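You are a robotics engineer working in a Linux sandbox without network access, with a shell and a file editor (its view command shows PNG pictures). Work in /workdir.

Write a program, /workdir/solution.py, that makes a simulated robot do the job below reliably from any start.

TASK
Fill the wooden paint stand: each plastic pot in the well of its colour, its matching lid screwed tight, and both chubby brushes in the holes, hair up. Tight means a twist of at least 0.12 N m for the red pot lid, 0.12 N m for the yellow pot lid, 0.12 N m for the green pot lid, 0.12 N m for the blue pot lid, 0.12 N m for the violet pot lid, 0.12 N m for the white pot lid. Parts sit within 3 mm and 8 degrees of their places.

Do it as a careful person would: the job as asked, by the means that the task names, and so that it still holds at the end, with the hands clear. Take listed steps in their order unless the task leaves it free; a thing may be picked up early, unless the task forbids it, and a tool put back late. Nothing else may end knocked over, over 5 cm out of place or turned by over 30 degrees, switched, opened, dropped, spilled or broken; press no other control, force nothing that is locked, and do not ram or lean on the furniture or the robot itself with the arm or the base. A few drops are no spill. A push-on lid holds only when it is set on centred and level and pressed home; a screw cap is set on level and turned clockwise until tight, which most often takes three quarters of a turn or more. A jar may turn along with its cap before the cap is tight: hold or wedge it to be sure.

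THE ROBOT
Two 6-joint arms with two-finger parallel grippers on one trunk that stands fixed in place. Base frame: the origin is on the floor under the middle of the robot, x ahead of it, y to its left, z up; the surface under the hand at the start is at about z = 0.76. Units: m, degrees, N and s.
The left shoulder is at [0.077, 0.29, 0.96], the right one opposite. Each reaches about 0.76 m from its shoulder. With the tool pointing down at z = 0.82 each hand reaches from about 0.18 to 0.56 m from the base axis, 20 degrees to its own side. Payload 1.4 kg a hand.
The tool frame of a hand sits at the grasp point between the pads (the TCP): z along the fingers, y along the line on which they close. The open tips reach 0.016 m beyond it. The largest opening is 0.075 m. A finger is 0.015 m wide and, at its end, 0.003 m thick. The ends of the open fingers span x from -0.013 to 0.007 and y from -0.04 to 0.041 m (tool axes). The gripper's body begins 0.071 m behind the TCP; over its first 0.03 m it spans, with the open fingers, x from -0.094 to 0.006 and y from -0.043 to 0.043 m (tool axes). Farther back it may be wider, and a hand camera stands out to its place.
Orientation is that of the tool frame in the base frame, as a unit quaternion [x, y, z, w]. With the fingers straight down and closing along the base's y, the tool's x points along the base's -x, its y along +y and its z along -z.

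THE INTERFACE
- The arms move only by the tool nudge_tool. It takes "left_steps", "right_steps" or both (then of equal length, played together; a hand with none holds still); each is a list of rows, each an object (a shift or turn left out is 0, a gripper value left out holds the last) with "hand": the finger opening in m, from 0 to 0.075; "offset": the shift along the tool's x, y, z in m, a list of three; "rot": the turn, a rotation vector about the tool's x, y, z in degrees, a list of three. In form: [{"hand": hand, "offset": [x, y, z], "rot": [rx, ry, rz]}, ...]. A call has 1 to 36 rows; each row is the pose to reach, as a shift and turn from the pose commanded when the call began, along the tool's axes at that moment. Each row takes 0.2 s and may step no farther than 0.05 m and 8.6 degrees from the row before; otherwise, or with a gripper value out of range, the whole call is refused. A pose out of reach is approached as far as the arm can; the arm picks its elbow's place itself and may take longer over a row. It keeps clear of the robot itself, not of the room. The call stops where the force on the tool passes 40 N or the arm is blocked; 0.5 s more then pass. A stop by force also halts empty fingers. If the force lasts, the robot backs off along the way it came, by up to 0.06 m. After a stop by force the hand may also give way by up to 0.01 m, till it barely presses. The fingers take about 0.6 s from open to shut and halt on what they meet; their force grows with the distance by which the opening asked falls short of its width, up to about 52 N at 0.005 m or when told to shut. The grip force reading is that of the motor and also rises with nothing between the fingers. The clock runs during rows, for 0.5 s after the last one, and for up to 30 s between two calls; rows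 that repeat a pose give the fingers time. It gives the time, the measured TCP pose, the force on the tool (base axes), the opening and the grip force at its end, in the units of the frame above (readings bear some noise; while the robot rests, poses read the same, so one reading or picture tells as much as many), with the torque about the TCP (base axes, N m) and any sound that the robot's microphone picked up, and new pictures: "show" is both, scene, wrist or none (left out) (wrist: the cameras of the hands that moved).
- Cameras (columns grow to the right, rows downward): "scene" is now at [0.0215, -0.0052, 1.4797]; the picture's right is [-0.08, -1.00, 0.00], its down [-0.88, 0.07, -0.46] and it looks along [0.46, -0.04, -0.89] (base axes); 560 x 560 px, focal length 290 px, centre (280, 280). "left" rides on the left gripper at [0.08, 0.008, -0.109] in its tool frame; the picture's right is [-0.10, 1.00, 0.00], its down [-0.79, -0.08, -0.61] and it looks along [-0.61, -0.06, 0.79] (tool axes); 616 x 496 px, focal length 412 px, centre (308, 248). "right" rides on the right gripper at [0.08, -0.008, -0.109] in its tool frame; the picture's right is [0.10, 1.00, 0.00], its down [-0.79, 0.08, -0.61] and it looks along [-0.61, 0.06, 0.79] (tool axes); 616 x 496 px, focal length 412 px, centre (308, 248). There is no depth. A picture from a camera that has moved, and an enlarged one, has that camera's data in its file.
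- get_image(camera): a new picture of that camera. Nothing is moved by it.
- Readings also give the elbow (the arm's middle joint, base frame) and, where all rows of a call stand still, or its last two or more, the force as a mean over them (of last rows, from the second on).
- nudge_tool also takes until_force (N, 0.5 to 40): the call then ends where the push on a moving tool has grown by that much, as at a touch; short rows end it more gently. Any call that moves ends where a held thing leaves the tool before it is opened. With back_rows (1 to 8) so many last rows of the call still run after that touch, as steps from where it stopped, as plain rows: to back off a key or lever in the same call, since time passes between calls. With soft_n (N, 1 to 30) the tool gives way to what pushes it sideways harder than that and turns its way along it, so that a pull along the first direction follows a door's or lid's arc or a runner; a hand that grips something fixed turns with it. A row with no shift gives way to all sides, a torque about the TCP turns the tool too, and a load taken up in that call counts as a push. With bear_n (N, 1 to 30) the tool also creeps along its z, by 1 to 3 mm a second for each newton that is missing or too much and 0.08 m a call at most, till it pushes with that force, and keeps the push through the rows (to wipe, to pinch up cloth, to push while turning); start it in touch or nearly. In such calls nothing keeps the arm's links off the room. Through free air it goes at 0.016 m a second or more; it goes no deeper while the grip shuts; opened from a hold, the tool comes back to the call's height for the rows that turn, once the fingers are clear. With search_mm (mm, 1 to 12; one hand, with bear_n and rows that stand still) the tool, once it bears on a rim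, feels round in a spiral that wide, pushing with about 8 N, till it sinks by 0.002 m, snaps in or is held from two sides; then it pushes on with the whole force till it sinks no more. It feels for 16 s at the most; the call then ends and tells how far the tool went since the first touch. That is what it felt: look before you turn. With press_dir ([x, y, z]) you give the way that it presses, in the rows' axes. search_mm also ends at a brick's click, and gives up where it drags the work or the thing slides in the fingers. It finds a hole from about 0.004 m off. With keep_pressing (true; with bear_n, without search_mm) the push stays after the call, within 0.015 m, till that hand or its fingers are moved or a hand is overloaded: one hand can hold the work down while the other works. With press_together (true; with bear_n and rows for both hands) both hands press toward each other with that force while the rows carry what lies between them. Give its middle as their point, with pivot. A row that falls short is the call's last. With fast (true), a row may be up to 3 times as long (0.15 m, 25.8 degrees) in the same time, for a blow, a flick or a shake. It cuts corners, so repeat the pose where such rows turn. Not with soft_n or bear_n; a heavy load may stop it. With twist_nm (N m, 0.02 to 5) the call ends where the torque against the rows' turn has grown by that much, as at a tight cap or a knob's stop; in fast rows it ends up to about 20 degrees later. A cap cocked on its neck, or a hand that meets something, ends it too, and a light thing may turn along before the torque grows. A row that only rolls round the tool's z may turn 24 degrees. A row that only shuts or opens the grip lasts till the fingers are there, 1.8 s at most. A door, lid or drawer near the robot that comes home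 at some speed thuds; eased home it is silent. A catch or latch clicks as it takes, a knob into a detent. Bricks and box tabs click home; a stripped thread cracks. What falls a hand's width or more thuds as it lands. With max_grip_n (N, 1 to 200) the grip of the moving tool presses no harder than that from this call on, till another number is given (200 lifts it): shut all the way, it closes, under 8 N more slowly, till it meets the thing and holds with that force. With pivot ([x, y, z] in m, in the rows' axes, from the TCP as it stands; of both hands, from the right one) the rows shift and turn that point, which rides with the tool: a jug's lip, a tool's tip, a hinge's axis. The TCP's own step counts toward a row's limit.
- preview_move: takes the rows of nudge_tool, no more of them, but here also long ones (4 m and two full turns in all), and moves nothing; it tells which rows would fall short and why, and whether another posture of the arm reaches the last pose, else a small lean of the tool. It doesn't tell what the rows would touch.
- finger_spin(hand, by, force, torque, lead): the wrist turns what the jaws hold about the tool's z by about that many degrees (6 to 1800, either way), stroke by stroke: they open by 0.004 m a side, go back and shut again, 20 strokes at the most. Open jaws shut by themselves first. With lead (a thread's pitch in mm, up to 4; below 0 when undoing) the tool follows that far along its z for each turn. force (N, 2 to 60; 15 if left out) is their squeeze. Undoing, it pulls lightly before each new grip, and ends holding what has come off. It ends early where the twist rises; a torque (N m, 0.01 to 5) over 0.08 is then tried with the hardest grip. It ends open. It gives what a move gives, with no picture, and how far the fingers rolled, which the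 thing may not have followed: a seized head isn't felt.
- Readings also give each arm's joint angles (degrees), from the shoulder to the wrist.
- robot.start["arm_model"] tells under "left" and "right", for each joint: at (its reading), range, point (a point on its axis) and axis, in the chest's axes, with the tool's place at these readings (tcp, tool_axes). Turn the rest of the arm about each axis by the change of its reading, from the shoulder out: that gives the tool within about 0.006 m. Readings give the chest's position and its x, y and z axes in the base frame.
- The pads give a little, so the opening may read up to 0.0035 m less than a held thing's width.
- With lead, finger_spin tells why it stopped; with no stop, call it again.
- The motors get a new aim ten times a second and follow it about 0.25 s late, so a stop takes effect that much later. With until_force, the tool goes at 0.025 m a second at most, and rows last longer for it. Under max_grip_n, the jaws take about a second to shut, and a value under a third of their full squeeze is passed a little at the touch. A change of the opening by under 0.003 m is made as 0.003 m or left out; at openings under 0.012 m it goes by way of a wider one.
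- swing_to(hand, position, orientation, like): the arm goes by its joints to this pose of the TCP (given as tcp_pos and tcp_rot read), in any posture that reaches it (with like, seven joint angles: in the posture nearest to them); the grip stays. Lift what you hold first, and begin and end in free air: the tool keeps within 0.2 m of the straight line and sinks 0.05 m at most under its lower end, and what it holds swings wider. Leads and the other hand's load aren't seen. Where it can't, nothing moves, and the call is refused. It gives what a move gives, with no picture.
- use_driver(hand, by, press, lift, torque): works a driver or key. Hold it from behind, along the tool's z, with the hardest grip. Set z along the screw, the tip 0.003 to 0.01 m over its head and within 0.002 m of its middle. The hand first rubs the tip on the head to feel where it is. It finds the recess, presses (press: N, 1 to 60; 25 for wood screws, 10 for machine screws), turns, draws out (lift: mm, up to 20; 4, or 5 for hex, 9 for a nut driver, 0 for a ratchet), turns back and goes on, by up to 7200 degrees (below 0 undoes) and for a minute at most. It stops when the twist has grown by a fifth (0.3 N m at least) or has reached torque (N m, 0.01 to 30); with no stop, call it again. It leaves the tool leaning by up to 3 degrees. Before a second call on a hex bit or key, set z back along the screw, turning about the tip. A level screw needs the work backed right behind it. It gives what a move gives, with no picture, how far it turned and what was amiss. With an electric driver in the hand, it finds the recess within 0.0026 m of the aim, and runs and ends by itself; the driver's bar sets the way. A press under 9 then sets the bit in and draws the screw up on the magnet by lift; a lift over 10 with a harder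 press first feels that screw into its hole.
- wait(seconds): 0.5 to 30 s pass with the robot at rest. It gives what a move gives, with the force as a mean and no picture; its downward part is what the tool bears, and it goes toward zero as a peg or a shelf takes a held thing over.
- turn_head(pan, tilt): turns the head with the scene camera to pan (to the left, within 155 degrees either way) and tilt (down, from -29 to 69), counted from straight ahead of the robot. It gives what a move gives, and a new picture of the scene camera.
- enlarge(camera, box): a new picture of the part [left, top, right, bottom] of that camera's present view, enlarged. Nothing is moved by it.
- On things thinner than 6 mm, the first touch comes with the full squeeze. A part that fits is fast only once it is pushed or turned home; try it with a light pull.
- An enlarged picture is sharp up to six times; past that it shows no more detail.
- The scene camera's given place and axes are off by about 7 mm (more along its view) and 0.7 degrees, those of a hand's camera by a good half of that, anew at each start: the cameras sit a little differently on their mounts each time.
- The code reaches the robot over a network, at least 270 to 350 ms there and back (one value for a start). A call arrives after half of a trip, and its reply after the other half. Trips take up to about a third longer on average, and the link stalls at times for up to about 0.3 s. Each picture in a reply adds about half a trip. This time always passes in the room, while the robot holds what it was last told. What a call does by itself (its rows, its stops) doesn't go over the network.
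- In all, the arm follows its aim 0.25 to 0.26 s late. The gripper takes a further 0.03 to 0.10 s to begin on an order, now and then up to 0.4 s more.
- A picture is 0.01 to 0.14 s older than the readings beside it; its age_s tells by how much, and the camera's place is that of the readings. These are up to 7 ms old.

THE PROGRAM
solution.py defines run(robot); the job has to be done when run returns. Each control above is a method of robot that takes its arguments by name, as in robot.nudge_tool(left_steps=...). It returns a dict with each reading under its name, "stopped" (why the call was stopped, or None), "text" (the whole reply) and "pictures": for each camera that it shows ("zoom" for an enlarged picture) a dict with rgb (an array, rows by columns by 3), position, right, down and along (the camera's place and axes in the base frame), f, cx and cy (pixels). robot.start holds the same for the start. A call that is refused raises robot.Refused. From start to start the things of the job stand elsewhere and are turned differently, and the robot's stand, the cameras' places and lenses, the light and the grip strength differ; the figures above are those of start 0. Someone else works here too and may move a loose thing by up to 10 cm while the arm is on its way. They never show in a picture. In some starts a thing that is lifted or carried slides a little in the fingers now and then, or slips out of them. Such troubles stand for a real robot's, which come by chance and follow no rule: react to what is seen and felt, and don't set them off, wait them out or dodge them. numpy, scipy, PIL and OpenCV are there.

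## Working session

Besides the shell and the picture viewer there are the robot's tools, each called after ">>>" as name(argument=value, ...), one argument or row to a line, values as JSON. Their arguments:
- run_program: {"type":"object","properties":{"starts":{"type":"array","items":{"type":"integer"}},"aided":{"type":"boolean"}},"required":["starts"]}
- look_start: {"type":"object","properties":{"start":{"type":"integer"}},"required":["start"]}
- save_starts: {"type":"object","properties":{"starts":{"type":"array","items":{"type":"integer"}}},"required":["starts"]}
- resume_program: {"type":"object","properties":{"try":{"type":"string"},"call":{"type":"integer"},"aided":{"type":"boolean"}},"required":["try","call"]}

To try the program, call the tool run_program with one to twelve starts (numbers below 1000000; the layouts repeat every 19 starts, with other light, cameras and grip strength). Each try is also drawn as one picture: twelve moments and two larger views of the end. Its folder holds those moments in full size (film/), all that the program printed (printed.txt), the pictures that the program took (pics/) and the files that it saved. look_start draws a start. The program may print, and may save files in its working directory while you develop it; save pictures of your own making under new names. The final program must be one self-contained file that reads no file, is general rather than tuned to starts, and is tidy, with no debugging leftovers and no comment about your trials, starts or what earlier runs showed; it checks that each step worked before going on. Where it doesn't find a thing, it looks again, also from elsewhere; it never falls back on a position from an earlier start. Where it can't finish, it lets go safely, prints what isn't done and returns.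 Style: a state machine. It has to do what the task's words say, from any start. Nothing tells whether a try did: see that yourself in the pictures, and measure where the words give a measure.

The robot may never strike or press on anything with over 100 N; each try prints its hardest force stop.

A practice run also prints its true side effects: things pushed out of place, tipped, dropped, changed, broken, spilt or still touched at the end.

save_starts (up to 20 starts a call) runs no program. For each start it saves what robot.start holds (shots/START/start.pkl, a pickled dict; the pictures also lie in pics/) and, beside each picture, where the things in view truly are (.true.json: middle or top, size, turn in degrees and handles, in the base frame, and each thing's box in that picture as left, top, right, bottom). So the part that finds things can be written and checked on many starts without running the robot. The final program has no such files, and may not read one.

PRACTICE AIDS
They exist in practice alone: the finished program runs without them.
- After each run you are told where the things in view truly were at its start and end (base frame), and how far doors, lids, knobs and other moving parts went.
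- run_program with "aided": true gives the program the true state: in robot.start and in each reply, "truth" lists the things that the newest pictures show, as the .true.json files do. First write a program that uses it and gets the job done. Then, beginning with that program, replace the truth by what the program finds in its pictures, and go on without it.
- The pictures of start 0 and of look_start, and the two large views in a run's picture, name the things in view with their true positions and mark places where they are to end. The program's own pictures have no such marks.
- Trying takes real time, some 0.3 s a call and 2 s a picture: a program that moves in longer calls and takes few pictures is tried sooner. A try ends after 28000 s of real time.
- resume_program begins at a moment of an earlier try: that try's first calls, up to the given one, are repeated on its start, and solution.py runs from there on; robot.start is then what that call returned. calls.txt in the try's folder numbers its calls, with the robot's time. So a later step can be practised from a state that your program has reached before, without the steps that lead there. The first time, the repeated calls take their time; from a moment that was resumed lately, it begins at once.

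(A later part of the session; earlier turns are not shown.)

```bash
cd /workdir && cat job.py
```

```text
from see import *

# ---------------------------------------------------------------- what is known of the table

TRUNK = Solid(box((-0.2, -0.45, 0.7), (0.162, 0.45, 0.865)))
USUAL_MERIT = {'pot': 0.88, 'lid': 0.92, 'jar': 0.86, 'brush': 0.84}


def credit(thing, merit):
    """Above 0 where a match in a wide view is good enough to be believed."""
    return merit - USUAL_MERIT[thing.kind] + 0.26


def stands_at(thing, spot):
    return norm(thing.pose[:3, 3] - spot[:3, 3]) < 0.02 and angle(thing.pose[:3, 2], Z) < 10


class Table:
    """The stand and the things of the job. The bench is the place where the stand was first seen."""

    def __init__(self, stand):
        self.bench = self.stand = stand
        self.paints = {colour: [Thing('pot', colour, None), Thing('lid', colour, None)] for colour in WELLS}
        self.brushes = [Thing('brush', 'chubby', None) for _ in HOLES]
        self.rests = {}

    def things(self):
        return [thing for group in (*self.paints.values(), self.brushes) for thing in group]

    def placed(self, *but):
        return [thing for thing in self.things() if thing.pose is not None and thing not in but]

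    def obstacles(self, *but):
        stand = Solid(apply(self.stand, box((*-STAND_HALF, TABLE - STAND_TOP), (*STAND_HALF, 0))))
        clutter = Solid(apply(self.bench, box((0.135, -0.7, -0.03), (0.5, 0.7, 0.012))))
        return [TRUNK, stand, clutter, *(rest for pair in self.rests.values() for rest in pair), *self.placed(*but)]

    def note(self, thing, place):
        """Records where a thing rests; under a brush that lies high there are two wooden rests."""
        thing.pose = place
        if thing.kind == 'brush' and place is not None and abs(place[2, 3] - ON_RESTS) < 0.007:
            frame = pose(np.array([place[:3, 2], np.cross(Z, place[:3, 2]), Z]).T, place[:3, 3] * [1, 1, 0])
            self.rests[thing] = [Solid(apply(frame, box((x - 0.005, -0.015, TABLE), (x + 0.005, 0.015, 0.782)))) for x in (-0.061, 0.019)]

    def taken(self, point, *but):
        """Whether a known thing is at a point."""
        return any(thing.distance(point) < 0.006 for thing in self.placed(*but))

    def homes(self, thing):
        """The places in the stand that are meant for a thing."""
        if thing.kind == 'brush':
            return [self.stand @ shift([*hole, -SIZES['brush'][1] - HOLE_DEPTH]) for hole in HOLES]
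        return [self.stand @ shift([*WELLS[thing.colour], -SIZES['pot'][1] - WELL_DEPTH])]

    def strip(self):
        """Places on the free strip of the table between the boards, and how handy each is."""
        front = np.clip(0.26 - self.bench[0, 3], -0.135, -0.115)
        ways = np.array(list(product(front + np.arange(0, 0.21, 0.04), np.arange(-0.12, 0.121, 0.01), [TABLE - STAND_TOP])))
        places = self.bench @ shift(ways)
        free = self.obstacles()[1].distance(places[:, :3, 3] + 0.01 * Z) > 0.035
        return places[free], front - ways[free, 0]

    def spot(self, thing, wanted_y):
        """A pose for a thing to stand on the free strip."""
        places, handy = self.strip()
        places = places @ shift(-SIZES[thing.kind][1] * Z)
        room = np.min([other.distance(places[:, :3, 3]) for other in self.placed(thing)], 0, initial=1)
        return places[(handy + 10 * np.minimum(room, 0.075) - np.abs(places[:, 1, 3] - wanted_y)).argmax()]


# ---------------------------------------------------------------- the job

LID_SET, LID_TIGHT, NECK_DEPTH = 0.019, 0.015, 0.006
TABLE_TURNS, TWIST = 620, 0.35
CLOSE_MERIT = 0.52
PATIENCE = 9
CLEAR_SIGHT = np.array([-0.3, 0, 0.95])
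CALIBRATION_VIEWS = [(0, 0, 0, 0.27), (70, 15, 60, 0.24), (0, 25, 0, 0.21), (-70, 15, -60, 0.24), (0, 15, 90, 0.19), (20, 15, -90, 0.19)]


class Job:
    def __init__(self, robot):
        self.robot = robot
        readings = dict(robot.start)
        self.arms = [Arm(robot, side, readings) for side in ('left', 'right')]
        self.cameras = {name: Camera(robot, name) for name in ('scene', 'left', 'right')}
        self.table = self.head = self.task = None
        self.calibrated, self.done, self.covered, self.tight = set(), set(), set(), set()
        self.troubles = Counter()
        self.dice = np.random.default_rng(0)

    def other(self, arm):
        return self.arms[arm is self.arms[0]]

    def holder(self, thing):
        return next((arm for arm in self.arms if arm.load is thing), None)

    def obstacles(self, arm, *but):
        """What an arm has to keep clear of, the other arm included."""
        for each in self.arms:
            if each.load:
                each.load.pose = each.load_pose
        return (self.table.obstacles(arm.load, *but) if self.table else [TRUNK]) + [Solid(part) for part in self.other(arm).parts()]

    def travel(self, arm, goal):
        arm.travel(goal, self.obstacles(arm))

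    def park(self, arm):
        arm.park(self.obstacles(arm))

    def varied(self, merits):
        """The merits, shaken up after trouble so that another way gets its turn."""
        return merits + 0.12 * min(self.troubles[self.task], 4) * self.dice.random(merits.shape)

    # ------------------------------------------------------------ looking

    def view(self, name, camera, around, arms, parts, hiding):
        """A view, enlarged around some points, in which some arms, parts and things hide what lies behind them."""
        depth = 1 if around is None else apply(inv(camera), around.mean(0))[2] + 0.005
        limbs = [filled(part, 0.008) for arm in arms for part in arm.parts()]
        limbs = [points[(0.02 < ahead) & (ahead < depth)] for points in limbs for ahead in [apply(inv(camera), points)[:, 2]]]
        parts = parts + limbs + [apply(thing.pose, thing.outline() * 1.12) for thing in hiding]
        return self.cameras[name].view(camera, around, [part for part in parts if len(part) > 2])

    def look(self, arm, around=None, hiding=()):
        arm.settle()
        return self.view(arm.side, arm.camera, around, [self.other(arm)], arm.parts()[:5], hiding)

    def look_down(self, around, hiding=()):
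        return self.view('scene', self.head, around, self.arms, [TRUNK.corners], hiding)

    def look_at(self, arm, thing, margin):
        return self.look(arm, (apply(thing.pose, thing.outline())[:, None] + circle(margin, 0, 4)).reshape(-1, 3))

    def go_over(self, arm, point, yaw, lean, toward, height):
        """Brings a camera over a point, or as near as the arm can."""
        root = arm.model.root[:3, 3]
        bearing = np.degrees(np.arctan2(*(point - root)[1::-1]))
        tool = spin(bearing + toward) @ spin(-lean, Y) @ spin(yaw - toward) @ pose(DOWN)
        sight = apply(tool, unit(CLEAR_SIGHT))
        tool = shift(point + sight * height / sight[2] - apply(tool, arm.model.mount[:3, 3])) @ tool
        while arm.model.margin(tool) < 4 and norm(tool[:2, 3] - root[:2]) > 0.2:
            tool[:2, 3] += 0.01 * unit(root[:2] - tool[:2, 3])
        self.travel(arm, tool)

    def go_to_see(self, arm, thing, points, eye, near, tilts):
        """Brings a camera to see some points at a thing from another side than an eye does, with the arm close to a pose."""
        target, mount, ways = points.mean(0), arm.model.mount, directions(tilts, 15)
        sight = pose(along(CLEAR_SIGHT, np.zeros(3))[:3, :3], mount[:3, 3])
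        tools = along(-ways, target)[:, None] @ SPINS[::2] @ shift(-0.21 * Z) @ inv(sight)
        rays = points + np.linspace(0.1, 0.9, 17)[:, None, None, None] * (target + 0.21 * ways[:, None] - points)
        open_air = ramp(np.min([obstacle.distance(rays.reshape(-1, 3)) for obstacle in self.obstacles(arm, thing)], 0), 0, 0.008)
        seen = open_air.reshape(rays.shape[:-1]).min(0)[:, None] * self.cameras[arm.side].shows(mount, hand_parts(arm.opening)[:5], apply(inv(tools), points))
        if thing.kind == 'brush':
            axis = thing.pose[:3, 2]
            apart = 90 - np.abs(90 - angle(np.cross(ways, axis), np.cross(eye - target, axis)))
            sides = ramp(apart, 10, 55) * ramp(norm(np.cross(ways, axis)), 0.4, 0.85)
        else:
            sides = ramp(angle(ways, eye - target), 10, 38)
        merits = self.varied(4 * seen.mean(-1) + 2 * sides[:, None] - 0.3 * norm(arm.model.joints(tools) - arm.model.joints(near)))
        usable = (arm.model.margin(tools) > 4) & (seen.mean(-1) > 0.4)
        tools = tools[usable][np.argsort(-merits[usable])]
        for first in range(0, len(tools), 60):
            free = clearance(tools[first:first + 60], arm.outline(), self.obstacles(arm), BOARD, 0.03) > 0.022
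            if free.any():
                return self.travel(arm, tools[first + free.argmax()])
        raise Trouble(f'the {arm.side} hand finds no place to look from')

    def anchor(self, view):
        """How far a view's camera is off, by the stand that it shows."""
        seen = find_stand(view, self.table.stand, 0.03, 0.3)
        if seen is None or norm(seen[:3, 3] - self.table.stand[:3, 3]) > 0.015:
            raise Trouble('the stand is not where it was')
        return self.table.stand @ inv(seen)

    def find_resting(self, views, thing):
        """Updates where a thing rests from close views."""
        place, merit = find_again(views, thing)
        if merit < CLOSE_MERIT:
            raise Trouble(f'the {thing} is not where it was')
        self.table.note(thing, aligned(thing.pose, place))

    def find_held(self, views, holder, leeway):
        """Updates where a thing is in a hand."""
        thing = holder.load
        holder.check_grip(thing)
        place, merit = find_near(views, thing, holder.load_pose, leeway, holder.tool)
        if merit < 0.35:
            raise Trouble(f'the {thing} is not seen in the {holder.side} hand')
        thing.pose = aligned(holder.load_pose, place)

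    def measure_load(self, arm):
        """Checks the grip; a brush lies in line with the hand's camera, which cannot tell how it has turned."""
        arm.check_grip(arm.load)
        arm.load.pose = arm.load_pose
        if arm.load.kind != 'brush':
            self.find_held([self.look_at(arm, arm.load, 0.008)], arm, spread([0.002, 0.001, 0.002], [1, 5, 1]))
            arm.grip = inv(arm.tool) @ arm.load.pose

    def measure_brush(self, arm, hole):
        """Measures a held brush against the stand, with the head and, if it gets a sight, the other hand."""
        brush, helper = arm.load, self.other(arm)
        points = np.r_[apply(arm.load_pose, np.linspace(-0.076, 0, 4)[:, None] * Z), hole + circle(0.015, 0.002, 4)]
        around = points[0] + box((-0.07, -0.07, -0.03), (0.07, 0.07, 0.1))
        views = [self.look_down(around)]
        try:
            self.go_to_see(helper, brush, points, views[0].eye, helper.tool, (40, 50, 60, 70))
            view = self.look(helper, around, self.done)
            view.camera = self.anchor(view) @ view.camera
            views.insert(0, view)
        except Trouble as trouble:
            print('only the head looks:', trouble)
        self.park(helper)
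        self.find_held(views, arm, spread(0.003, 3))
        arm.grip = inv(arm.tool) @ brush.pose

    def confirm(self, areas):
        """Confirms the things where they were, in views of level areas; forgets those that are gone."""
        table = self.table
        for thing in table.placed(*self.done, *(arm.load for arm in self.arms)):
            view = min(areas, key=lambda area: norm(area[1].mean(0) - thing.pose[:3, 3]))[0]
            place, merit = find_at(view, thing, thing.mark, table.stand, thing.pose)
            table.note(thing, place if credit(thing, merit) > 0.03 else None)

    def search(self, areas):
        """Seeks the things whose places are not known, in views of level areas."""
        for colour, group in self.table.paints.items():
            lost = [thing for thing in group if thing.pose is None]
            if colour in self.covered and len(lost) == len(group):
                kinds = ['jar'] if colour in self.tight else ['jar', 'pot', 'lid']
                found = self.candidates(areas, [Thing(kind, colour, None) for kind in kinds])
                if found:
                    group[:] = lost = [Thing(kind, colour, None) for kind in (['jar'] if found[0].kind == 'jar' else ['pot', 'lid'])]
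            self.assign(lost, areas)
        self.assign([brush for brush in self.table.brushes if brush.pose is None], areas)

    def candidates(self, areas, sought):
        """Believable matches for things of one colour, the best first."""
        found = []
        for (view, corners), kind in product(areas, sorted({thing.kind for thing in sought})):
            for seed in seeds(view, Thing(kind, sought[0].colour, None), corners.min(0), corners.max(0)):
                if not self.table.taken(seed):
                    thing = Thing(kind, sought[0].colour, None)
                    thing.pose, merit = find_at(view, thing, seed, self.table.stand)
                    found.append((credit(thing, merit), thing))
        return [thing for merit, thing in sorted(found, key=lambda entry: -entry[0]) if merit > 0]

    def assign(self, lost, areas):
        for match in self.candidates(areas, lost):
            thing = next((thing for thing in lost if thing.kind == match.kind and thing.pose is None), None)
            if thing and not self.table.taken(match.pose[:3, 3]):
                self.table.note(thing, match.pose)

    # ------------------------------------------------------------ getting a thing into the right grip

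    def rate_at(self, arm, thing, place, grasps, *but):
        """Merit of each grasp, at each spin, of a thing that stands at a place."""
        floor = max(TABLE, min(Thing(thing.kind, None, place).bottom(), BOARD))
        return rate(arm.model, place @ SPINS @ grasps[:, None], thing.opening, self.table.obstacles(thing, *but), floor)

    def rate_load(self, arm, place, *but):
        return self.rate_at(arm, arm.load, place, inv(arm.grip)[None], *but)[0]

    def take(self, arm, thing, tool, find, tilts):
        """Looks at a thing from two sides and grips it close to a planned pose, unless it lies otherwise than thought."""
        grasp, back, views = inv(thing.pose) @ tool, shift(-APPROACH * Z), []
        arm.set_opening(thing.opening)
        points = thing.mark + thing.radius * directions([0, 90, 180], 90) + np.linspace(-3, 1, 6)[:, None] * (thing.mark - thing.pose[:3, 3]) / 2
        self.go_to_see(arm, thing, points, apply(tool @ back, arm.model.mount[:3, 3]), tool @ back, tilts)
        for margin in (0.025, 0.012):
            if views:
                self.travel(arm, thing.pose @ grasp @ back)
            views.insert(0, self.look_at(arm, thing, margin))
            find(views)
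            if angle((thing.pose @ grasp)[:3, :3].T, tool[:3, :3].T).max() > 12:
                return False
        arm.glide(thing.pose @ grasp @ shift(-0.035 * Z), 0.02)
        arm.glide(thing.pose @ grasp)
        arm.shut_on(thing)
        return True

    def pick_up(self, thing, prospects):
< truncated lines 283-367 >
...             holder.release()
                self.park(holder)
                self.measure_load(self.other(holder))
        raise Trouble(f'no grip on the {thing} suits its place')

    def insert(self, arm, goal, depth, attempt):
        """Lowers the load to a goal of which the last depth lies in or over another part; tells if it went home."""
        beside = apply(spin(130.0 * attempt), 0.0012 * X) * (attempt > 1)
        arm.glide(shift(beside + (depth + 0.004) * Z) @ aligned(arm.load_pose, goal) @ inv(arm.grip), 0.005)
        arm.press(min(depth, 0.008) + 0.012)
        if depth > 0.008 and arm.load_pose[2, 3] - goal[2, 3] < depth - 0.004:
            arm.press(depth - 0.008)
        arm.check_grip(arm.load)
        return arm.load_pose[2, 3] - goal[2, 3] < min(depth / 2, 0.005)

    # ------------------------------------------------------------ states: each gives the next one

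    def set_up(self):
        """Finds the stand, whose place sets the frame of all later measures."""
        for arm in self.arms:
            self.park(arm)
        pan, tilt = [(0, 60), (15, 52), (-15, 66)][self.troubles[None] % 3]
        head = camera_pose(self.robot.turn_head(pan=pan, tilt=tilt)['pictures']['scene'])
        middle = shift([0.48, 0, STAND_TOP])
        view = self.cameras['scene'].view(head, apply(middle, box((-0.23, -0.25, 0), (0.23, 0.25, 0))))
        seen = find_stand(view, spot_stand(view, middle, 0.3, range(-30, 31, 6)), 0.03)
        if seen is None:
            raise Trouble('the stand is not seen')
        stand = aligned(seen, shift(view.at_height(seen[:3, 3], STAND_TOP)))
        self.table, self.head = Table(stand), stand @ inv(seen) @ head
        return self.survey

    def survey(self):
        """Looks the table over with the head."""
        for arm in self.arms:
            self.park(arm)
        table = self.table
        corners = [apply(table.bench, box((-0.2, y - 0.2, 0), (0.16, y + 0.2, 0))) for y in (0, 0.36, -0.36)]
        areas = [(self.look_down(around), around) for around in corners]
        seen = None if self.done else find_stand(areas[0][0], table.stand, 0.12)
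        if seen is not None:
            stand = aligned(seen, shift(areas[0][0].at_height(seen[:3, 3], STAND_TOP)))
            if norm(apply(stand, 0.1 * Y) - apply(table.stand, 0.1 * Y)) > 0.002:
                table.stand = stand
        self.confirm(areas)
        self.search(areas)
        return self.calibrate if len(self.calibrated) < 2 else self.choose

    def calibrate(self):
        """Learns an arm's errors from pictures of the stand."""
        arm = next(arm for arm in self.arms if arm not in self.calibrated)
        stand, joints, cameras, miss = self.table.stand, [], [], 1
        arm.model.errors = arm.model.MEAN
        for way in CALIBRATION_VIEWS:
            self.go_over(arm, stand[:3, 3] + 0.02 * Y, *way)
            view = self.look(arm)
            seen = find_stand(view, spot_stand(view, stand, 0.05, range(-9, 10, 3)), 0.05, 5)
            if seen is not None:
                joints.append(arm.joints)
                cameras.append(stand @ inv(seen) @ view.camera)
                miss = arm.model.learn(np.array(joints), np.array(cameras))
        if len(joints) < 5 or miss > 0.003:
            raise Trouble(f'the {arm.side} arm does not agree with its camera')
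        self.calibrated.add(arm)
        self.park(arm)
        return self.calibrate if len(self.calibrated) < 2 else self.choose

    def undone(self):
        """The tasks that are left: colours, then brushes."""
        table = self.table
        return [colour for colour, group in table.paints.items() if group[0] not in self.done] + [brush for brush in table.brushes if brush not in self.done]

    def choose(self):
        """Keeps to a task through three troubles, then tries the others first."""
        tasks = [task for task in self.undone() if self.troubles[task] < PATIENCE]
        self.task = min(tasks, key=lambda task: self.troubles[task] // 3, default=None)
        group = self.table.paints.get(self.task, [self.task])
        if any(arm.load and arm.load not in group for arm in self.arms):
            return self.put_aside
        if self.task is None:
            return None
        if any(thing.pose is None for thing in group):
            return self.seek
        if self.task in self.table.brushes:
            return self.plant_brush
        return self.seat_jar if self.task in self.tight else self.stage_pot

    def seek(self):
        """Looks for missing things farther out with the head, then from the hands."""
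        table = self.table
        for arm, way in [(None, 0), *product(self.arms, [(-0.08, 0.04), (0.08, 0.04), (0.08, 0.3), (-0.1, 0.3)])]:
            if arm is None:
                corners = [apply(table.bench, box((x - 0.2, y - 0.2, 0), (x + 0.2, y + 0.2, 0))) for x, y in product((-0.05, 0.25), (-0.55, -0.18, 0.18, 0.55))]
                self.search([(self.look_down(around), around) for around in corners])
            elif not arm.load:
                middle = apply(table.bench, [way[0], way[1] * arm.sign, 0])
                self.park(self.other(arm))
                self.go_over(arm, middle, 0, 15, 0, 0.29)
                self.search([(self.look(arm), middle + box((-0.16, -0.2, 0), (0.16, 0.2, 0)))])
            missing = [str(thing) for thing in table.paints.get(self.task, [self.task]) if thing.pose is None]
            if not missing:
                return self.choose
        self.troubles[self.task] += 2
        raise Trouble('not found: ' + ', '.join(missing))

    def stage_pot(self):
        """Stands the pot where a hand can turn a lid on it."""
        pot, *lid = self.table.paints[self.task]
        spot = self.table.spot(pot, -0.04)
        if self.holder(pot) or not stands_at(pot, spot):
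            if lid and self.holder(lid[0]):
                return self.put_aside
            self.set_down(self.bring(pot, spot), spot)
        return self.set_lid if lid else self.screw_lid

    def set_lid(self):
        pot, lid = self.table.paints[self.task]
        arm = self.bring(lid, shift(pot.pose[:3, 3] + LID_SET * Z), pot)
        goal = self.hover(arm, shift(pot.pose[:3, 3] + LID_SET * Z), 0.045, pot)
        for attempt in range(5):
            self.measure_load(arm)
            view = self.look(arm, apply(pot.pose, pot.outline() * 1.7), [lid])
            self.find_resting([view], pot)
            if angle(pot.pose[:3, 2], Z) > 15:
                raise Trouble(f'the {pot} does not stand')
            pot.pose = seat(view, pot, shift(pot.pose[:3, 3]), TABLE)
            goal = aligned(goal, shift(pot.pose[:3, 3] + LID_SET * Z))
            self.covered.add(self.task)
            if self.insert(arm, goal, NECK_DEPTH, attempt):
                arm.release()
                self.table.paints[self.task] = [Thing('jar', self.task, shift([*lid.pose[:2, 3], pot.pose[2, 3]]))]
                return self.screw_lid
            arm.move(shift(0.045 * Z) @ goal @ inv(arm.grip), 0.005)
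        raise Trouble(f'the {lid} does not go onto its pot')

    def screw_lid(self):
        """Turns the lid in strokes, pressing so that the pot stays, and lifts the jar."""
        jar = self.table.paints[self.task][0]
        lid = Thing('lid', jar.colour, shift(jar.pose[:3, 3] + LID_SET * Z))
        grasp = pose(DOWN, 0.0115 * Z)
        strokes = {arm: arm.stroke(lid.pose, grasp, self.table.obstacles(jar)) for arm in self.arms}
        arm = max(self.arms, key=lambda arm: min(len(strokes[arm]), 36) - 5 * norm(arm.tool[:3, 3] - lid.pose[:3, 3]))
        stroke = strokes[arm]
        if len(stroke) < 15:
            raise Trouble(f'no hand can turn the {lid}')
        self.park(self.other(arm))
        arm.set_opening(lid.opening)
        self.travel(arm, shift(0.045 * Z) @ lid.pose @ stroke[0] @ grasp)
        place, merit = find_near([self.look_at(arm, lid, 0.015)], lid, lid.pose, spread([0.01, 0.01, 0.002], 3), arm.tool)
        if merit < CLOSE_MERIT:
            raise Trouble(f'the {lid} is not on its pot')
        lid.pose = shift(place[:3, 3])
        for count in range(int(np.ceil(TABLE_TURNS / STROKE_STEP / (len(stroke) - 1)))):
            if count:
                arm.load = None
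                arm.set_opening(lid.opening)
                arm.go(shift(0.012 * Z) @ lid.pose @ stroke[::-1] @ grasp)
            arm.glide(lid.pose @ stroke[0] @ grasp, 0.006)
            arm.shut_on(lid)
            held, centre = inv(lid.pose @ stroke[0]) @ arm.tool, shift(arm.load_pose[:3, 3])
            arm.press(0.025)
            arm.go(shift(-0.028 * Z) @ centre @ stroke @ held)
            lid.pose = shift(arm.load_pose[:3, 3])
            arm.move(arm.tool, 0.005)
        pot = Thing('pot', jar.colour, shift([*lid.pose[:2, 3], jar.pose[2, 3]]))
        arm.load, arm.grip = jar, arm.grip @ shift(-LID_TIGHT * Z)
        arm.move(shift(0.05 * Z) @ arm.aim, 0.006)
        if find_again([self.look(arm, apply(pot.pose, pot.outline() * 1.7))], pot)[1] > CLOSE_MERIT:
            arm.load, arm.grip = lid, arm.grip @ shift(LID_TIGHT * Z)
            self.table.paints[self.task] = [pot, lid]
            raise Trouble(f'the {lid} has not taken hold')
        self.measure_load(arm)
        return self.tighten_lid

    def tighten_lid(self):
        """One hand holds the pot from below and feels the twist while the other turns the lid."""
        jar = self.table.paints[self.task][0]
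        arm, grasps = self.holder(jar), GRASPS['jar'][0]
        helper = self.other(arm)
        self.meet(arm, np.where((grasps[:, 2, 2] > 0.999) & (grasps[:, 2, 3] < 0), 0, -np.inf), 150)
        helper.settle()
        axis, start, idle = arm.load_pose, arm.aim, helper.torque
        turned, twists, tight = 0, [0], False
        while not tight and turned < 140:
            turned += 3 if twists[-1] < 0.12 else 1.5
            arm.go([axis @ spin(-turned) @ inv(axis) @ start])
            twists.append(abs(helper.torque - idle))
            tight = twists[-1] > TWIST or min(twists[-14:]) > 0.22
        helper.release()
        self.park(helper)
        self.twists = twists
        if not tight:
            raise Trouble(f'the {jar.colour} lid does not come tight')
        self.tight.add(self.task)
        self.measure_load(arm)
        return self.seat_jar

    def seat_jar(self):
        jar = self.table.paints[self.task][0]
        home = self.table.homes(jar)[0]
        arm = self.bring(jar, home)
        home = self.hover(arm, home, 0.045)
        for attempt in range(4):
            self.measure_load(arm)
            goal = inv(self.anchor(self.look(arm, None, [jar, *self.done]))) @ home
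            if self.insert(arm, goal, WELL_DEPTH, attempt):
                arm.release()
                jar.pose = home
                return self.inspect
            arm.move(shift(0.045 * Z) @ home @ inv(arm.grip), 0.005)
        raise Trouble(f'the {jar} does not go into its well')

    def plant_brush(self):
        brush = self.task
        home = next(home for home in self.table.homes(brush) if not any(thing.distance(home[:3, 3]) < 0 for thing in self.done))
        arm = self.bring(brush, home)
        home = self.hover(arm, home, HOLE_DEPTH + 0.04)
        for attempt in range(5):
            arm.glide(shift((HOLE_DEPTH + 0.016) * Z) @ aligned(arm.load_pose, home) @ inv(arm.grip))
            expected = apply(arm.load_pose, -0.078 * Z)
            self.measure_brush(arm, home[:3, 3] * [1, 1, 0] + STAND_TOP * Z)
            if norm(apply(arm.load_pose, -0.078 * Z) - expected) < 0.012 and self.insert(arm, home, HOLE_DEPTH, attempt):
                arm.release()
                brush.pose = home
                return self.inspect
        raise Trouble(f'the {brush} does not go into its hole')

    def inspect(self):
        """Sees with the head, the hands clear, that the newest part stands true in its place."""
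        thing = self.table.paints.get(self.task, [self.task])[0]
        home = thing.pose
        for arm in self.arms:
            self.park(arm)
        nearer = [other for other in self.done if norm((other.pose - self.head)[:2, 3]) < norm((home - self.head)[:2, 3])]
        place, merit = find_home(self.look_down(apply(home, thing.outline() * 1.3), nearer), thing, home)
        self.inspected = (thing, merit, place - home, angle(place[:3, 2], Z))
        if merit < 0.4:
            raise Trouble(f'the {thing} is not seen in its place')
        self.done.add(thing)
        return self.survey

    def recover(self):
        """Lets go of what is not properly held, and draws the fingers away from what they stand around."""
        for arm in self.arms[::1 if self.arms[0].load and self.arms[0].grip[2, 2] > 0 else -1]:
            thing = arm.load
            if thing and not arm.fits(thing):
                arm.load = None
                thing.pose = thing.pose if self.holder(thing) else None
                arm.set_opening(thing.opening)
            elif thing and (self.other(arm).load is thing or thing not in self.table.things()):
                arm.release()
            elif not thing and self.table and any(other.distance(apply(arm.tool, 0.01 * Z)) < 0.012 for other in self.table.placed()):
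                arm.withdraw(min(max(arm.opening + 0.012, 0.028), 0.075))
        return self.survey if self.table else self.set_up

    def put_aside(self):
        """Sets down what a hand holds on the free strip, standing or lying as its grip allows."""
        arm = next(arm for arm in self.arms if arm.load)
        thing = arm.load
        strip, handy = self.table.strip()
        lying = shift(thing.radius * Z) @ spin(np.array([90.0, 270, 0, 180])) @ spin(90.0, Y)
        stances = lying[:2] if thing.kind == 'brush' else [shift(-SIZES[thing.kind][1] * Z), *lying]
        places = [(place @ stance, hand - 0.02 * i) for i, stance in enumerate(stances) for place, hand in zip(strip[::3], handy[::3])]
        obstacles = self.table.obstacles(thing)
        rooms = clearance(np.array([place for place, _ in places]), thing.outline(), obstacles, 0, 0.05)
        order = np.argsort([-10 * room - hand for room, (_, hand) in zip(rooms, places)])
        goal = next((places[i][0] for i in order if np.isfinite(self.rate_load(arm, places[i][0]).max())), places[order[0]][0])
        goal = self.hover(arm, goal, 0.02)
        arm.glide(goal @ inv(arm.grip))
        arm.press(0.005)
        arm.release()
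        return self.survey

    def run(self, state):
        while state:
            try:
                state = state()
            except (Trouble, self.robot.Refused) as trouble:
                print('trouble:', trouble)
                self.troubles[self.task] += 1
                state = self.recover if self.troubles[self.task] < PATIENCE + 4 else None
        for task in self.undone() if self.table else ['the stand was not found']:
            print('not done:', task)


def run(robot):
    job = Job(robot)
    job.run(job.set_up)
```

```bash
cd /workdir && sed -n 280,372p job.py && cat dbg.py
```

```text
        return True

    def pick_up(self, thing, prospects):
        grasps, merits = GRASPS[thing.kind]
        totals = self.varied(np.array([self.rate_at(arm, thing, thing.pose, grasps) + (merits + prospects[arm])[:, None] for arm in self.arms]))
        if not np.isfinite(totals.max()):
            raise Trouble(f'no hand can get at the {thing}')
        side, grasp, spun = np.unravel_index(totals.argmax(), totals.shape)
        arm = self.arms[side]
        self.park(self.other(arm))
        if self.take(arm, thing, thing.pose @ SPINS[spun] @ grasps[grasp], lambda views: self.find_resting(views, thing), (0, 15, 30, 45, 55)):
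            arm.move(shift(0.04 * Z) @ arm.aim, 0.008)
            self.measure_load(arm)

    def meet(self, giver, prospects, room_to_turn=0):
        """The free hand grips what the other one holds, in the air, by the most promising grasp."""
        taker, thing = self.other(giver), giver.load
        grasps, merits = GRASPS[thing.kind]
        merits, spins = merits + prospects, SPINS[::2]
        held = inv(giver.grip)
        solids = [Solid(apply(held, part)) for part in hand_parts(giver.opening)]
        tools = (spins @ grasps[:, None]).reshape(-1, 4, 4)
        wanted = np.repeat(np.isfinite(merits), len(spins))
        gaps = np.min([clearance(tools[wanted] @ shift(-back * Z), hand_outline(thing.opening), solids, -1) for back in (0, 0.03)], 0)
        merits = np.repeat(merits, len(spins))[wanted] + np.where(gaps > 0.003, 2 * ramp(gaps, 0, 0.012), -np.inf)
        best = np.argsort(-merits)[:60]
        tools, merits = tools[wanted][best], merits[best]
        x = self.table.bench[0, 3]
        points = np.array(list(product((x - 0.13, x - 0.07, x), (-0.03, 0, 0.03), (0.9, 0.94, 0.98))))
        places = (along(directions(range(0, 181, 30), 30), points[:, None])[:, :, None] @ spins).reshape(-1, 4, 4)
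        places = places[giver.model.margin(places @ held) > 3]
        places = places[giver.model.joints(places @ held)[:, 5] < JOINT_HIGH[5] - np.radians(room_to_turn)]
        places = places[clearance(places @ held, giver.outline(), [], 0.825) > 0]
        aims = places[:, None] @ tools
        margins = np.minimum(taker.model.margin(aims), giver.model.margin(places @ held)[:, None])
        apart = taker.sign * (apply(aims, WRIST_FROM_TOOL) - apply(places @ held, WRIST_FROM_TOOL)[:, None])[..., 1]
        totals = self.varied(merits + 2 * ramp(margins, 3, 18) + 2 * ramp(apart, 0.1, 0.35) - 8 * places[:, None, 2, 3])
        totals[(margins < 3) | (apart < 0.12)] = -np.inf
        obstacles = self.table.obstacles(thing)
        for i, j in zip(*np.unravel_index(np.argsort(-totals, axis=None)[:500], totals.shape)):
            way = aims[i, j] @ shift([0 * Z, -APPROACH * Z])
            gap = min(clearance(way, hand_outline(thing.opening), obstacles, 0.81).min(),
                      clearance((places[i] @ held)[None], giver.outline(), obstacles)[0])
            if np.isfinite(totals[i, j]) and gap > 0.015 and taker.model.margin(way[1]) > -5:
                break
        else:
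            raise Trouble(f'the hands cannot meet at the {thing}')
        self.park(taker)
        self.travel(giver, places[i] @ held)
        thing.pose = giver.load_pose
        if not self.take(taker, thing, thing.pose @ tools[j], lambda views: self.find_held(views, giver, spread(0.005, 3)), (30, 45, 60, 75, 90)):
            raise Trouble(f'the {thing} has turned in the {giver.side} hand')

    def hover(self, arm, goal, height, *but):
        """Brings the load over a goal, a brush from the side so that the head sees it; gives the goal, spun to suit."""
        tools = goal @ SPINS @ inv(arm.grip)
        merits = self.rate_load(arm, goal, *but) - 0.03 * norm(arm.model.joints(tools) - arm.joints)
        merits = self.varied(merits + np.abs(tools[:, 1, 2]) * (arm.load.kind == 'brush'))
        self.park(self.other(arm))
        self.travel(arm, shift(height * Z) @ tools[merits.argmax()])
        return goal @ SPINS[merits.argmax()]

    def set_down(self, arm, goal):
        goal = self.hover(arm, goal, 0.025)
        self.measure_load(arm)
        arm.glide(shift(0.003 * Z) @ aligned(arm.load_pose, goal) @ inv(arm.grip))
        arm.press(0.008)
        arm.release()

    def bring(self, thing, goal, *but):
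        """Gets a thing into a hand that can set it at a goal, by way of the table or the other hand if need be."""
        grasps = GRASPS[thing.kind][0]
        for _ in range(7):
            holder = self.holder(thing)
            if holder and self.rate_load(holder, goal, *but).max() > 0.5:
                return holder
            spot = self.table.spot(thing, 0)
            final = {arm: self.rate_at(arm, thing, goal, grasps, *but).max(1) for arm in self.arms}
            staged = thing.kind == 'brush' or (not holder and stands_at(thing, spot))
            interim = {arm: -np.inf if staged else self.rate_at(arm, thing, spot, grasps).max(1) for arm in self.arms}
            prospects = {arm: np.maximum(2 * final[arm] - 0.5, np.maximum(interim[arm], -2)) for arm in self.arms}
            if not holder:
                self.pick_up(thing, prospects)
            elif not staged and self.rate_load(holder, spot).max() > 0.5:
                self.set_down(holder, spot)
            else:
                self.meet(holder, prospects[self.other(holder)])
                holder.release()
                self.park(holder)
                self.measure_load(self.other(holder))
        raise Trouble(f'no grip on the {thing} suits its place')

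    def insert(self, arm, goal, depth, attempt):
from job import *
# ---- development harness (never part of the final program)
import pickle,time,os,glob,traceback
np.set_printoptions(precision=1,suppress=True,linewidth=170)
RESUME=PRE=None
import builtins
LOG=[]
def print(*a):
    LOG.append(' '.join(str(x) for x in a)); open('log.txt','a').write(LOG[-1]+'\n')
class Proxy:
    def __init__(s,robot,n=0): s.r=robot; s.n=n; s.start=robot.start; s.Refused=robot.Refused; s.truth={}; s.note(robot.start)
    def note(s,r):
        for t in r.get('truth',[]) or []:
            s.truth[t['name']+(str(t['centre']) if 'chubby' in t['name'] else '')]=dict(t,n=s.n)
    def __getattr__(s,k):
        f=getattr(s.r,k)
        def call(**kw):
            s.n+=1; r=f(**kw); s.note(r); s.last=r
            if r.get('stopped') or 'hear' in r['text'] or 'sound' in r['text'].lower(): print('  #%d'%s.n,k,r.get('stopped'),[l for l in r['text'].split('\n') if 'hear' in l or 'sound' in l.lower()])
            return r
        return call
def truth_of(P,th,kind=None):
    kind=kind or th.kind; name={'pot':'%s paint pot','jar':'%s paint pot','lid':'%s pot lid','brush':'%s paintbrush'}[kind]%th.colour
    c=[t for k,t in P.truth.items() if t['name']==name and t['n']>=P.n-1]
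    return min(c,key=lambda t:norm(np.array(t['centre'])-th.pose[:3,3])) if c else None
def cmp(J,th):
    t=truth_of(J.robot,th)
    return 'm%.2f '%JOB[1]+('' if t is None else 'err %s tilt %.0f/%d'%((th.pose[:3,3]-t['centre']-J.off)*1e3,angle(th.pose[:3,2],Z),t['tilt']))
def wrap(name,after):
    f=getattr(Job,name)
    def g(J,*a,**k):
        r=f(J,*a,**k); after(J,r,*a); return r
    g.__name__=name; setattr(Job,name,g)
def gd(arm):
    g=arm.grip; return 'grip %s lean %.0f/%.1f w %.1f'%(g[:3,3]*1e3,np.degrees(np.arctan2(g[0,2],-g[2,2])),np.degrees(g[1,2]),arm.opening*1e3)
wrap('find_resting',lambda J,r,views,th:print('  #%d rest'%J.robot.n,th,len(views),th.pose[:3,3]*1e3,cmp(J,th)))
wrap('find_held',lambda J,r,views,h,l:print('  #%d held'%J.robot.n,h.side,h.load,len(views),'moved',(inv(h.tool)@h.load.pose-h.grip)[:3,3]*1e3,'%.1f deg'%angle(h.load.pose[:3,2],h.load_pose[:3,2]),cmp(J,h.load)))
wrap('take',lambda J,r,arm,th,*a:print('  #%d take'%J.robot.n,arm.side,th,r and gd(arm)))
wrap('anchor',lambda J,r,v:print('  #%d anchor'%J.robot.n,(apply(r,J.table.stand[:3,3])-J.table.stand[:3,3])*1e3,np.degrees(untwist(r)[3:])))
wrap('insert',lambda J,r,arm,goal,d,n:print('  #%d INSERT'%J.robot.n,arm.side,arm.load,r,(arm.load_pose-goal)[:3,3]*1e3,'tilt %.1f'%angle(arm.load_pose[:3,2],Z),gd(arm)))
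wrap('tighten_lid',lambda J,r:print('  twists',len(J.twists),' '.join('%d'%(100*t) for t in J.twists[-22:])))
wrap('inspect',lambda J,r:print('  INSPECT',J.inspected[0],'%.2f'%J.inspected[1],J.inspected[2][:3,3]*1e3,'tilt %.1f'%J.inspected[3]))
wrap('set_down',lambda J,r,arm,goal:print('  #%d down'%J.robot.n,arm.side,goal[:3,3]*1e3))
_view=Camera.view
def view(c,*a,**k):
    v=_view(c,*a,**k); v.n=c.robot.n
    VIEWS[v.n]=(v.camera.copy(),v.focal,v.centre,cv2.imencode('.png',(v.open*255).astype(np.uint8))[1],cv2.imencode('.jpg',(v.rgb[...,::-1]*255).round().astype(np.uint8),[1,97,cv2.IMWRITE_JPEG_SAMPLING_FACTOR,cv2.IMWRITE_JPEG_SAMPLING_FACTOR_444])[1],[])
    return v
Camera.view=view
_fit=fit
def fit(views,looks,guess,*a,**k):
    r=_fit(views,looks,guess,*a,**k)
    for v in views:
        if hasattr(v,'n'): VIEWS[v.n][5].append((getattr(looks,'of','stand'),r[0],r[1]))
    return r
CASES=[]
def log_case(name):
    f=globals()[name]
    def g(views,thing,*a):
        r=f(views,thing,*a); t=thing.pose is not None and truth_of(JOB[0].robot,thing)
        CASES.append((name,[v.n for v in views],[v.camera for v in views],(thing.kind,thing.colour,thing.pose),a,r,t and (np.array(t['centre'])+JOB[0].off,t['tilt']))); JOB[1]=r[1]; return r
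    globals()[name]=g
JOB=[None,0]; log_case('find_again'); log_case('find_near')
_looks_of=looks_of
def looks_of(th):
    l=_looks_of(th); l.of=(th.kind,th.colour); return l
VIEWS={}
def snapshot(J,state):
    r=J.robot
    def pid(o):
        return 'robot' if o is r else None
    with open('state_%04d_%s.pkl'%(r.n,state.__name__),'wb') as f:
        arms=[{k:v for k,v in vars(a).items() if k not in('robot','model','load','readings')}|{'errors':a.model.errors,'mount':a.model.nominal_mount,'load':a.load and J.table.things().index(a.load)} for a in J.arms]
        T=J.table; th=T.things() if T else []
        pickle.dump(dict(state=state.__name__,n=r.n,arms=arms,off=J.off,readings={k:v for k,v in J.arms[0].readings.items() if k not in('pictures','truth')},
          firsts={k:c.first for k,c in J.cameras.items()},head=J.head,task=J.task if not isinstance(J.task,Thing) else th.index(J.task),
          table=T and dict(bench=T.bench,stand=T.stand,things=[(t.kind,t.colour,t.pose) for t in th]),
          cal=[a.side for a in J.calibrated],done=[th.index(t) for t in J.done],covered=J.covered,tight=J.tight),f)
def restore(robot,file):
    D=pickle.load(open(file,'rb')); P=Proxy(robot,D['n']); P.start=dict(D['readings'],pictures=D['firsts'])
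    J=Job(P); T=J.table=Table(D['table']['bench']); T.stand=D['table']['stand']; th=[Thing(*t) for t in D['table']['things']]
    T.paints={c:[t for t in th if t.colour==c] for c in WELLS}; T.brushes=[t for t in th if t.kind=='brush']
    for a,d in zip(J.arms,D['arms']):
        a.model.errors,a.model.nominal_mount=d.pop('errors'),d.pop('mount'); l=d.pop('load'); vars(a).update(d); a.load=None if l is None else th[l]
    J.off,J.head,J.covered,J.tight=D['off'],D['head'],D['covered'],D['tight']; J.task=th[D['task']] if isinstance(D['task'],int) else D['task']
    [T.note(b,b.pose) for b in T.brushes if not any(a.load is b for a in J.arms)]
    J.calibrated={a for a in J.arms if a.side in D['cal']}; J.done={th[i] for i in D['done']}
    return J,getattr(J,D['state'])
def run(robot):
    if RESUME: J,state=restore(robot,glob.glob(RESUME)[0])
    else: J=Job(Proxy(robot)); J.off=np.zeros(3); state=J.set_up
    JOB[0]=J
    if PRE: state=PRE(J) or state
    JOB[0]=J; t0=time.time(); names=('set_up survey calibrate choose stage_pot set_lid screw_lid tighten_lid seat_jar plant_brush recover put_aside seek inspect').split()
    for name in names:
        if not hasattr(Job,name): continue
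        def make(f,name):
            def g(J):
                if name!='choose': snapshot(J,g); print('#%d %s %s t=%.0f real=%.0f'%(J.robot.n,name,J.task or '',J.arms[0].readings['time'],time.time()-t0))
                r=f(J)
                if name=='set_up':
                    t=J.robot.truth.get('paint stand'); s=J.table.stand[:3,3]
                    J.off=s-np.r_[t['centre'][:2] if t else (round((s[0]-.365)/.05)*.05+.365,round(s[1]/.05)*.05),.788]; print('  stand',s*1e3,'off',J.off*1e3)
                if name=='survey': print('  lost',[str(t) for t in J.table.things() if t.pose is None])
                if STOP and STOP(J,name): return None
                return r
            g.__name__=name; return g
        setattr(Job,name,make(getattr(Job,name),name))
    first=getattr(J,state.__name__); J.set_up_=J.set_up
    try: J.run(first)
    except Exception: print(traceback.format_exc())
    finally:
        pickle.dump(VIEWS,open('views.pkl','wb')); pickle.dump(CASES,open('cases.pkl','wb'))
        print('END #%d t=%.0f real=%.0f done %d troubles %d'%(J.robot.n,J.arms[0].readings['time'],time.time()-t0,len(J.done),sum(J.troubles.values())))
        builtins.print('\n'.join([l[:110] if 'Traceback' not in l else l[-500:] for l in LOG if l.startswith(('only','trouble','Traceback','END','not done'))][-9:]))
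STOP=None

def brush_first(J,k=0):
    J.task=J.table.brushes[k]; J.survey(); return J.plant_brush

_release=Arm.release
def release(arm):
    th=arm.load; _release(arm)
    if th.kind in('brush','jar') and th.pose[0,3]>JOB[0].table.stand[0,3]-.07 and th.pose[2,3]<.86 and JOB[0].robot.truth:
        P=JOB[0].robot; P.get_image(camera=arm.side); t=truth_of(P,th)
        if t: print('  SEATED',th,'off',min([(t['centre']+JOB[0].off-h[:3,3])*1e3 for h in JOB[0].table.homes(th)],key=norm),'tilt',t['tilt'])
Arm.release=release
```

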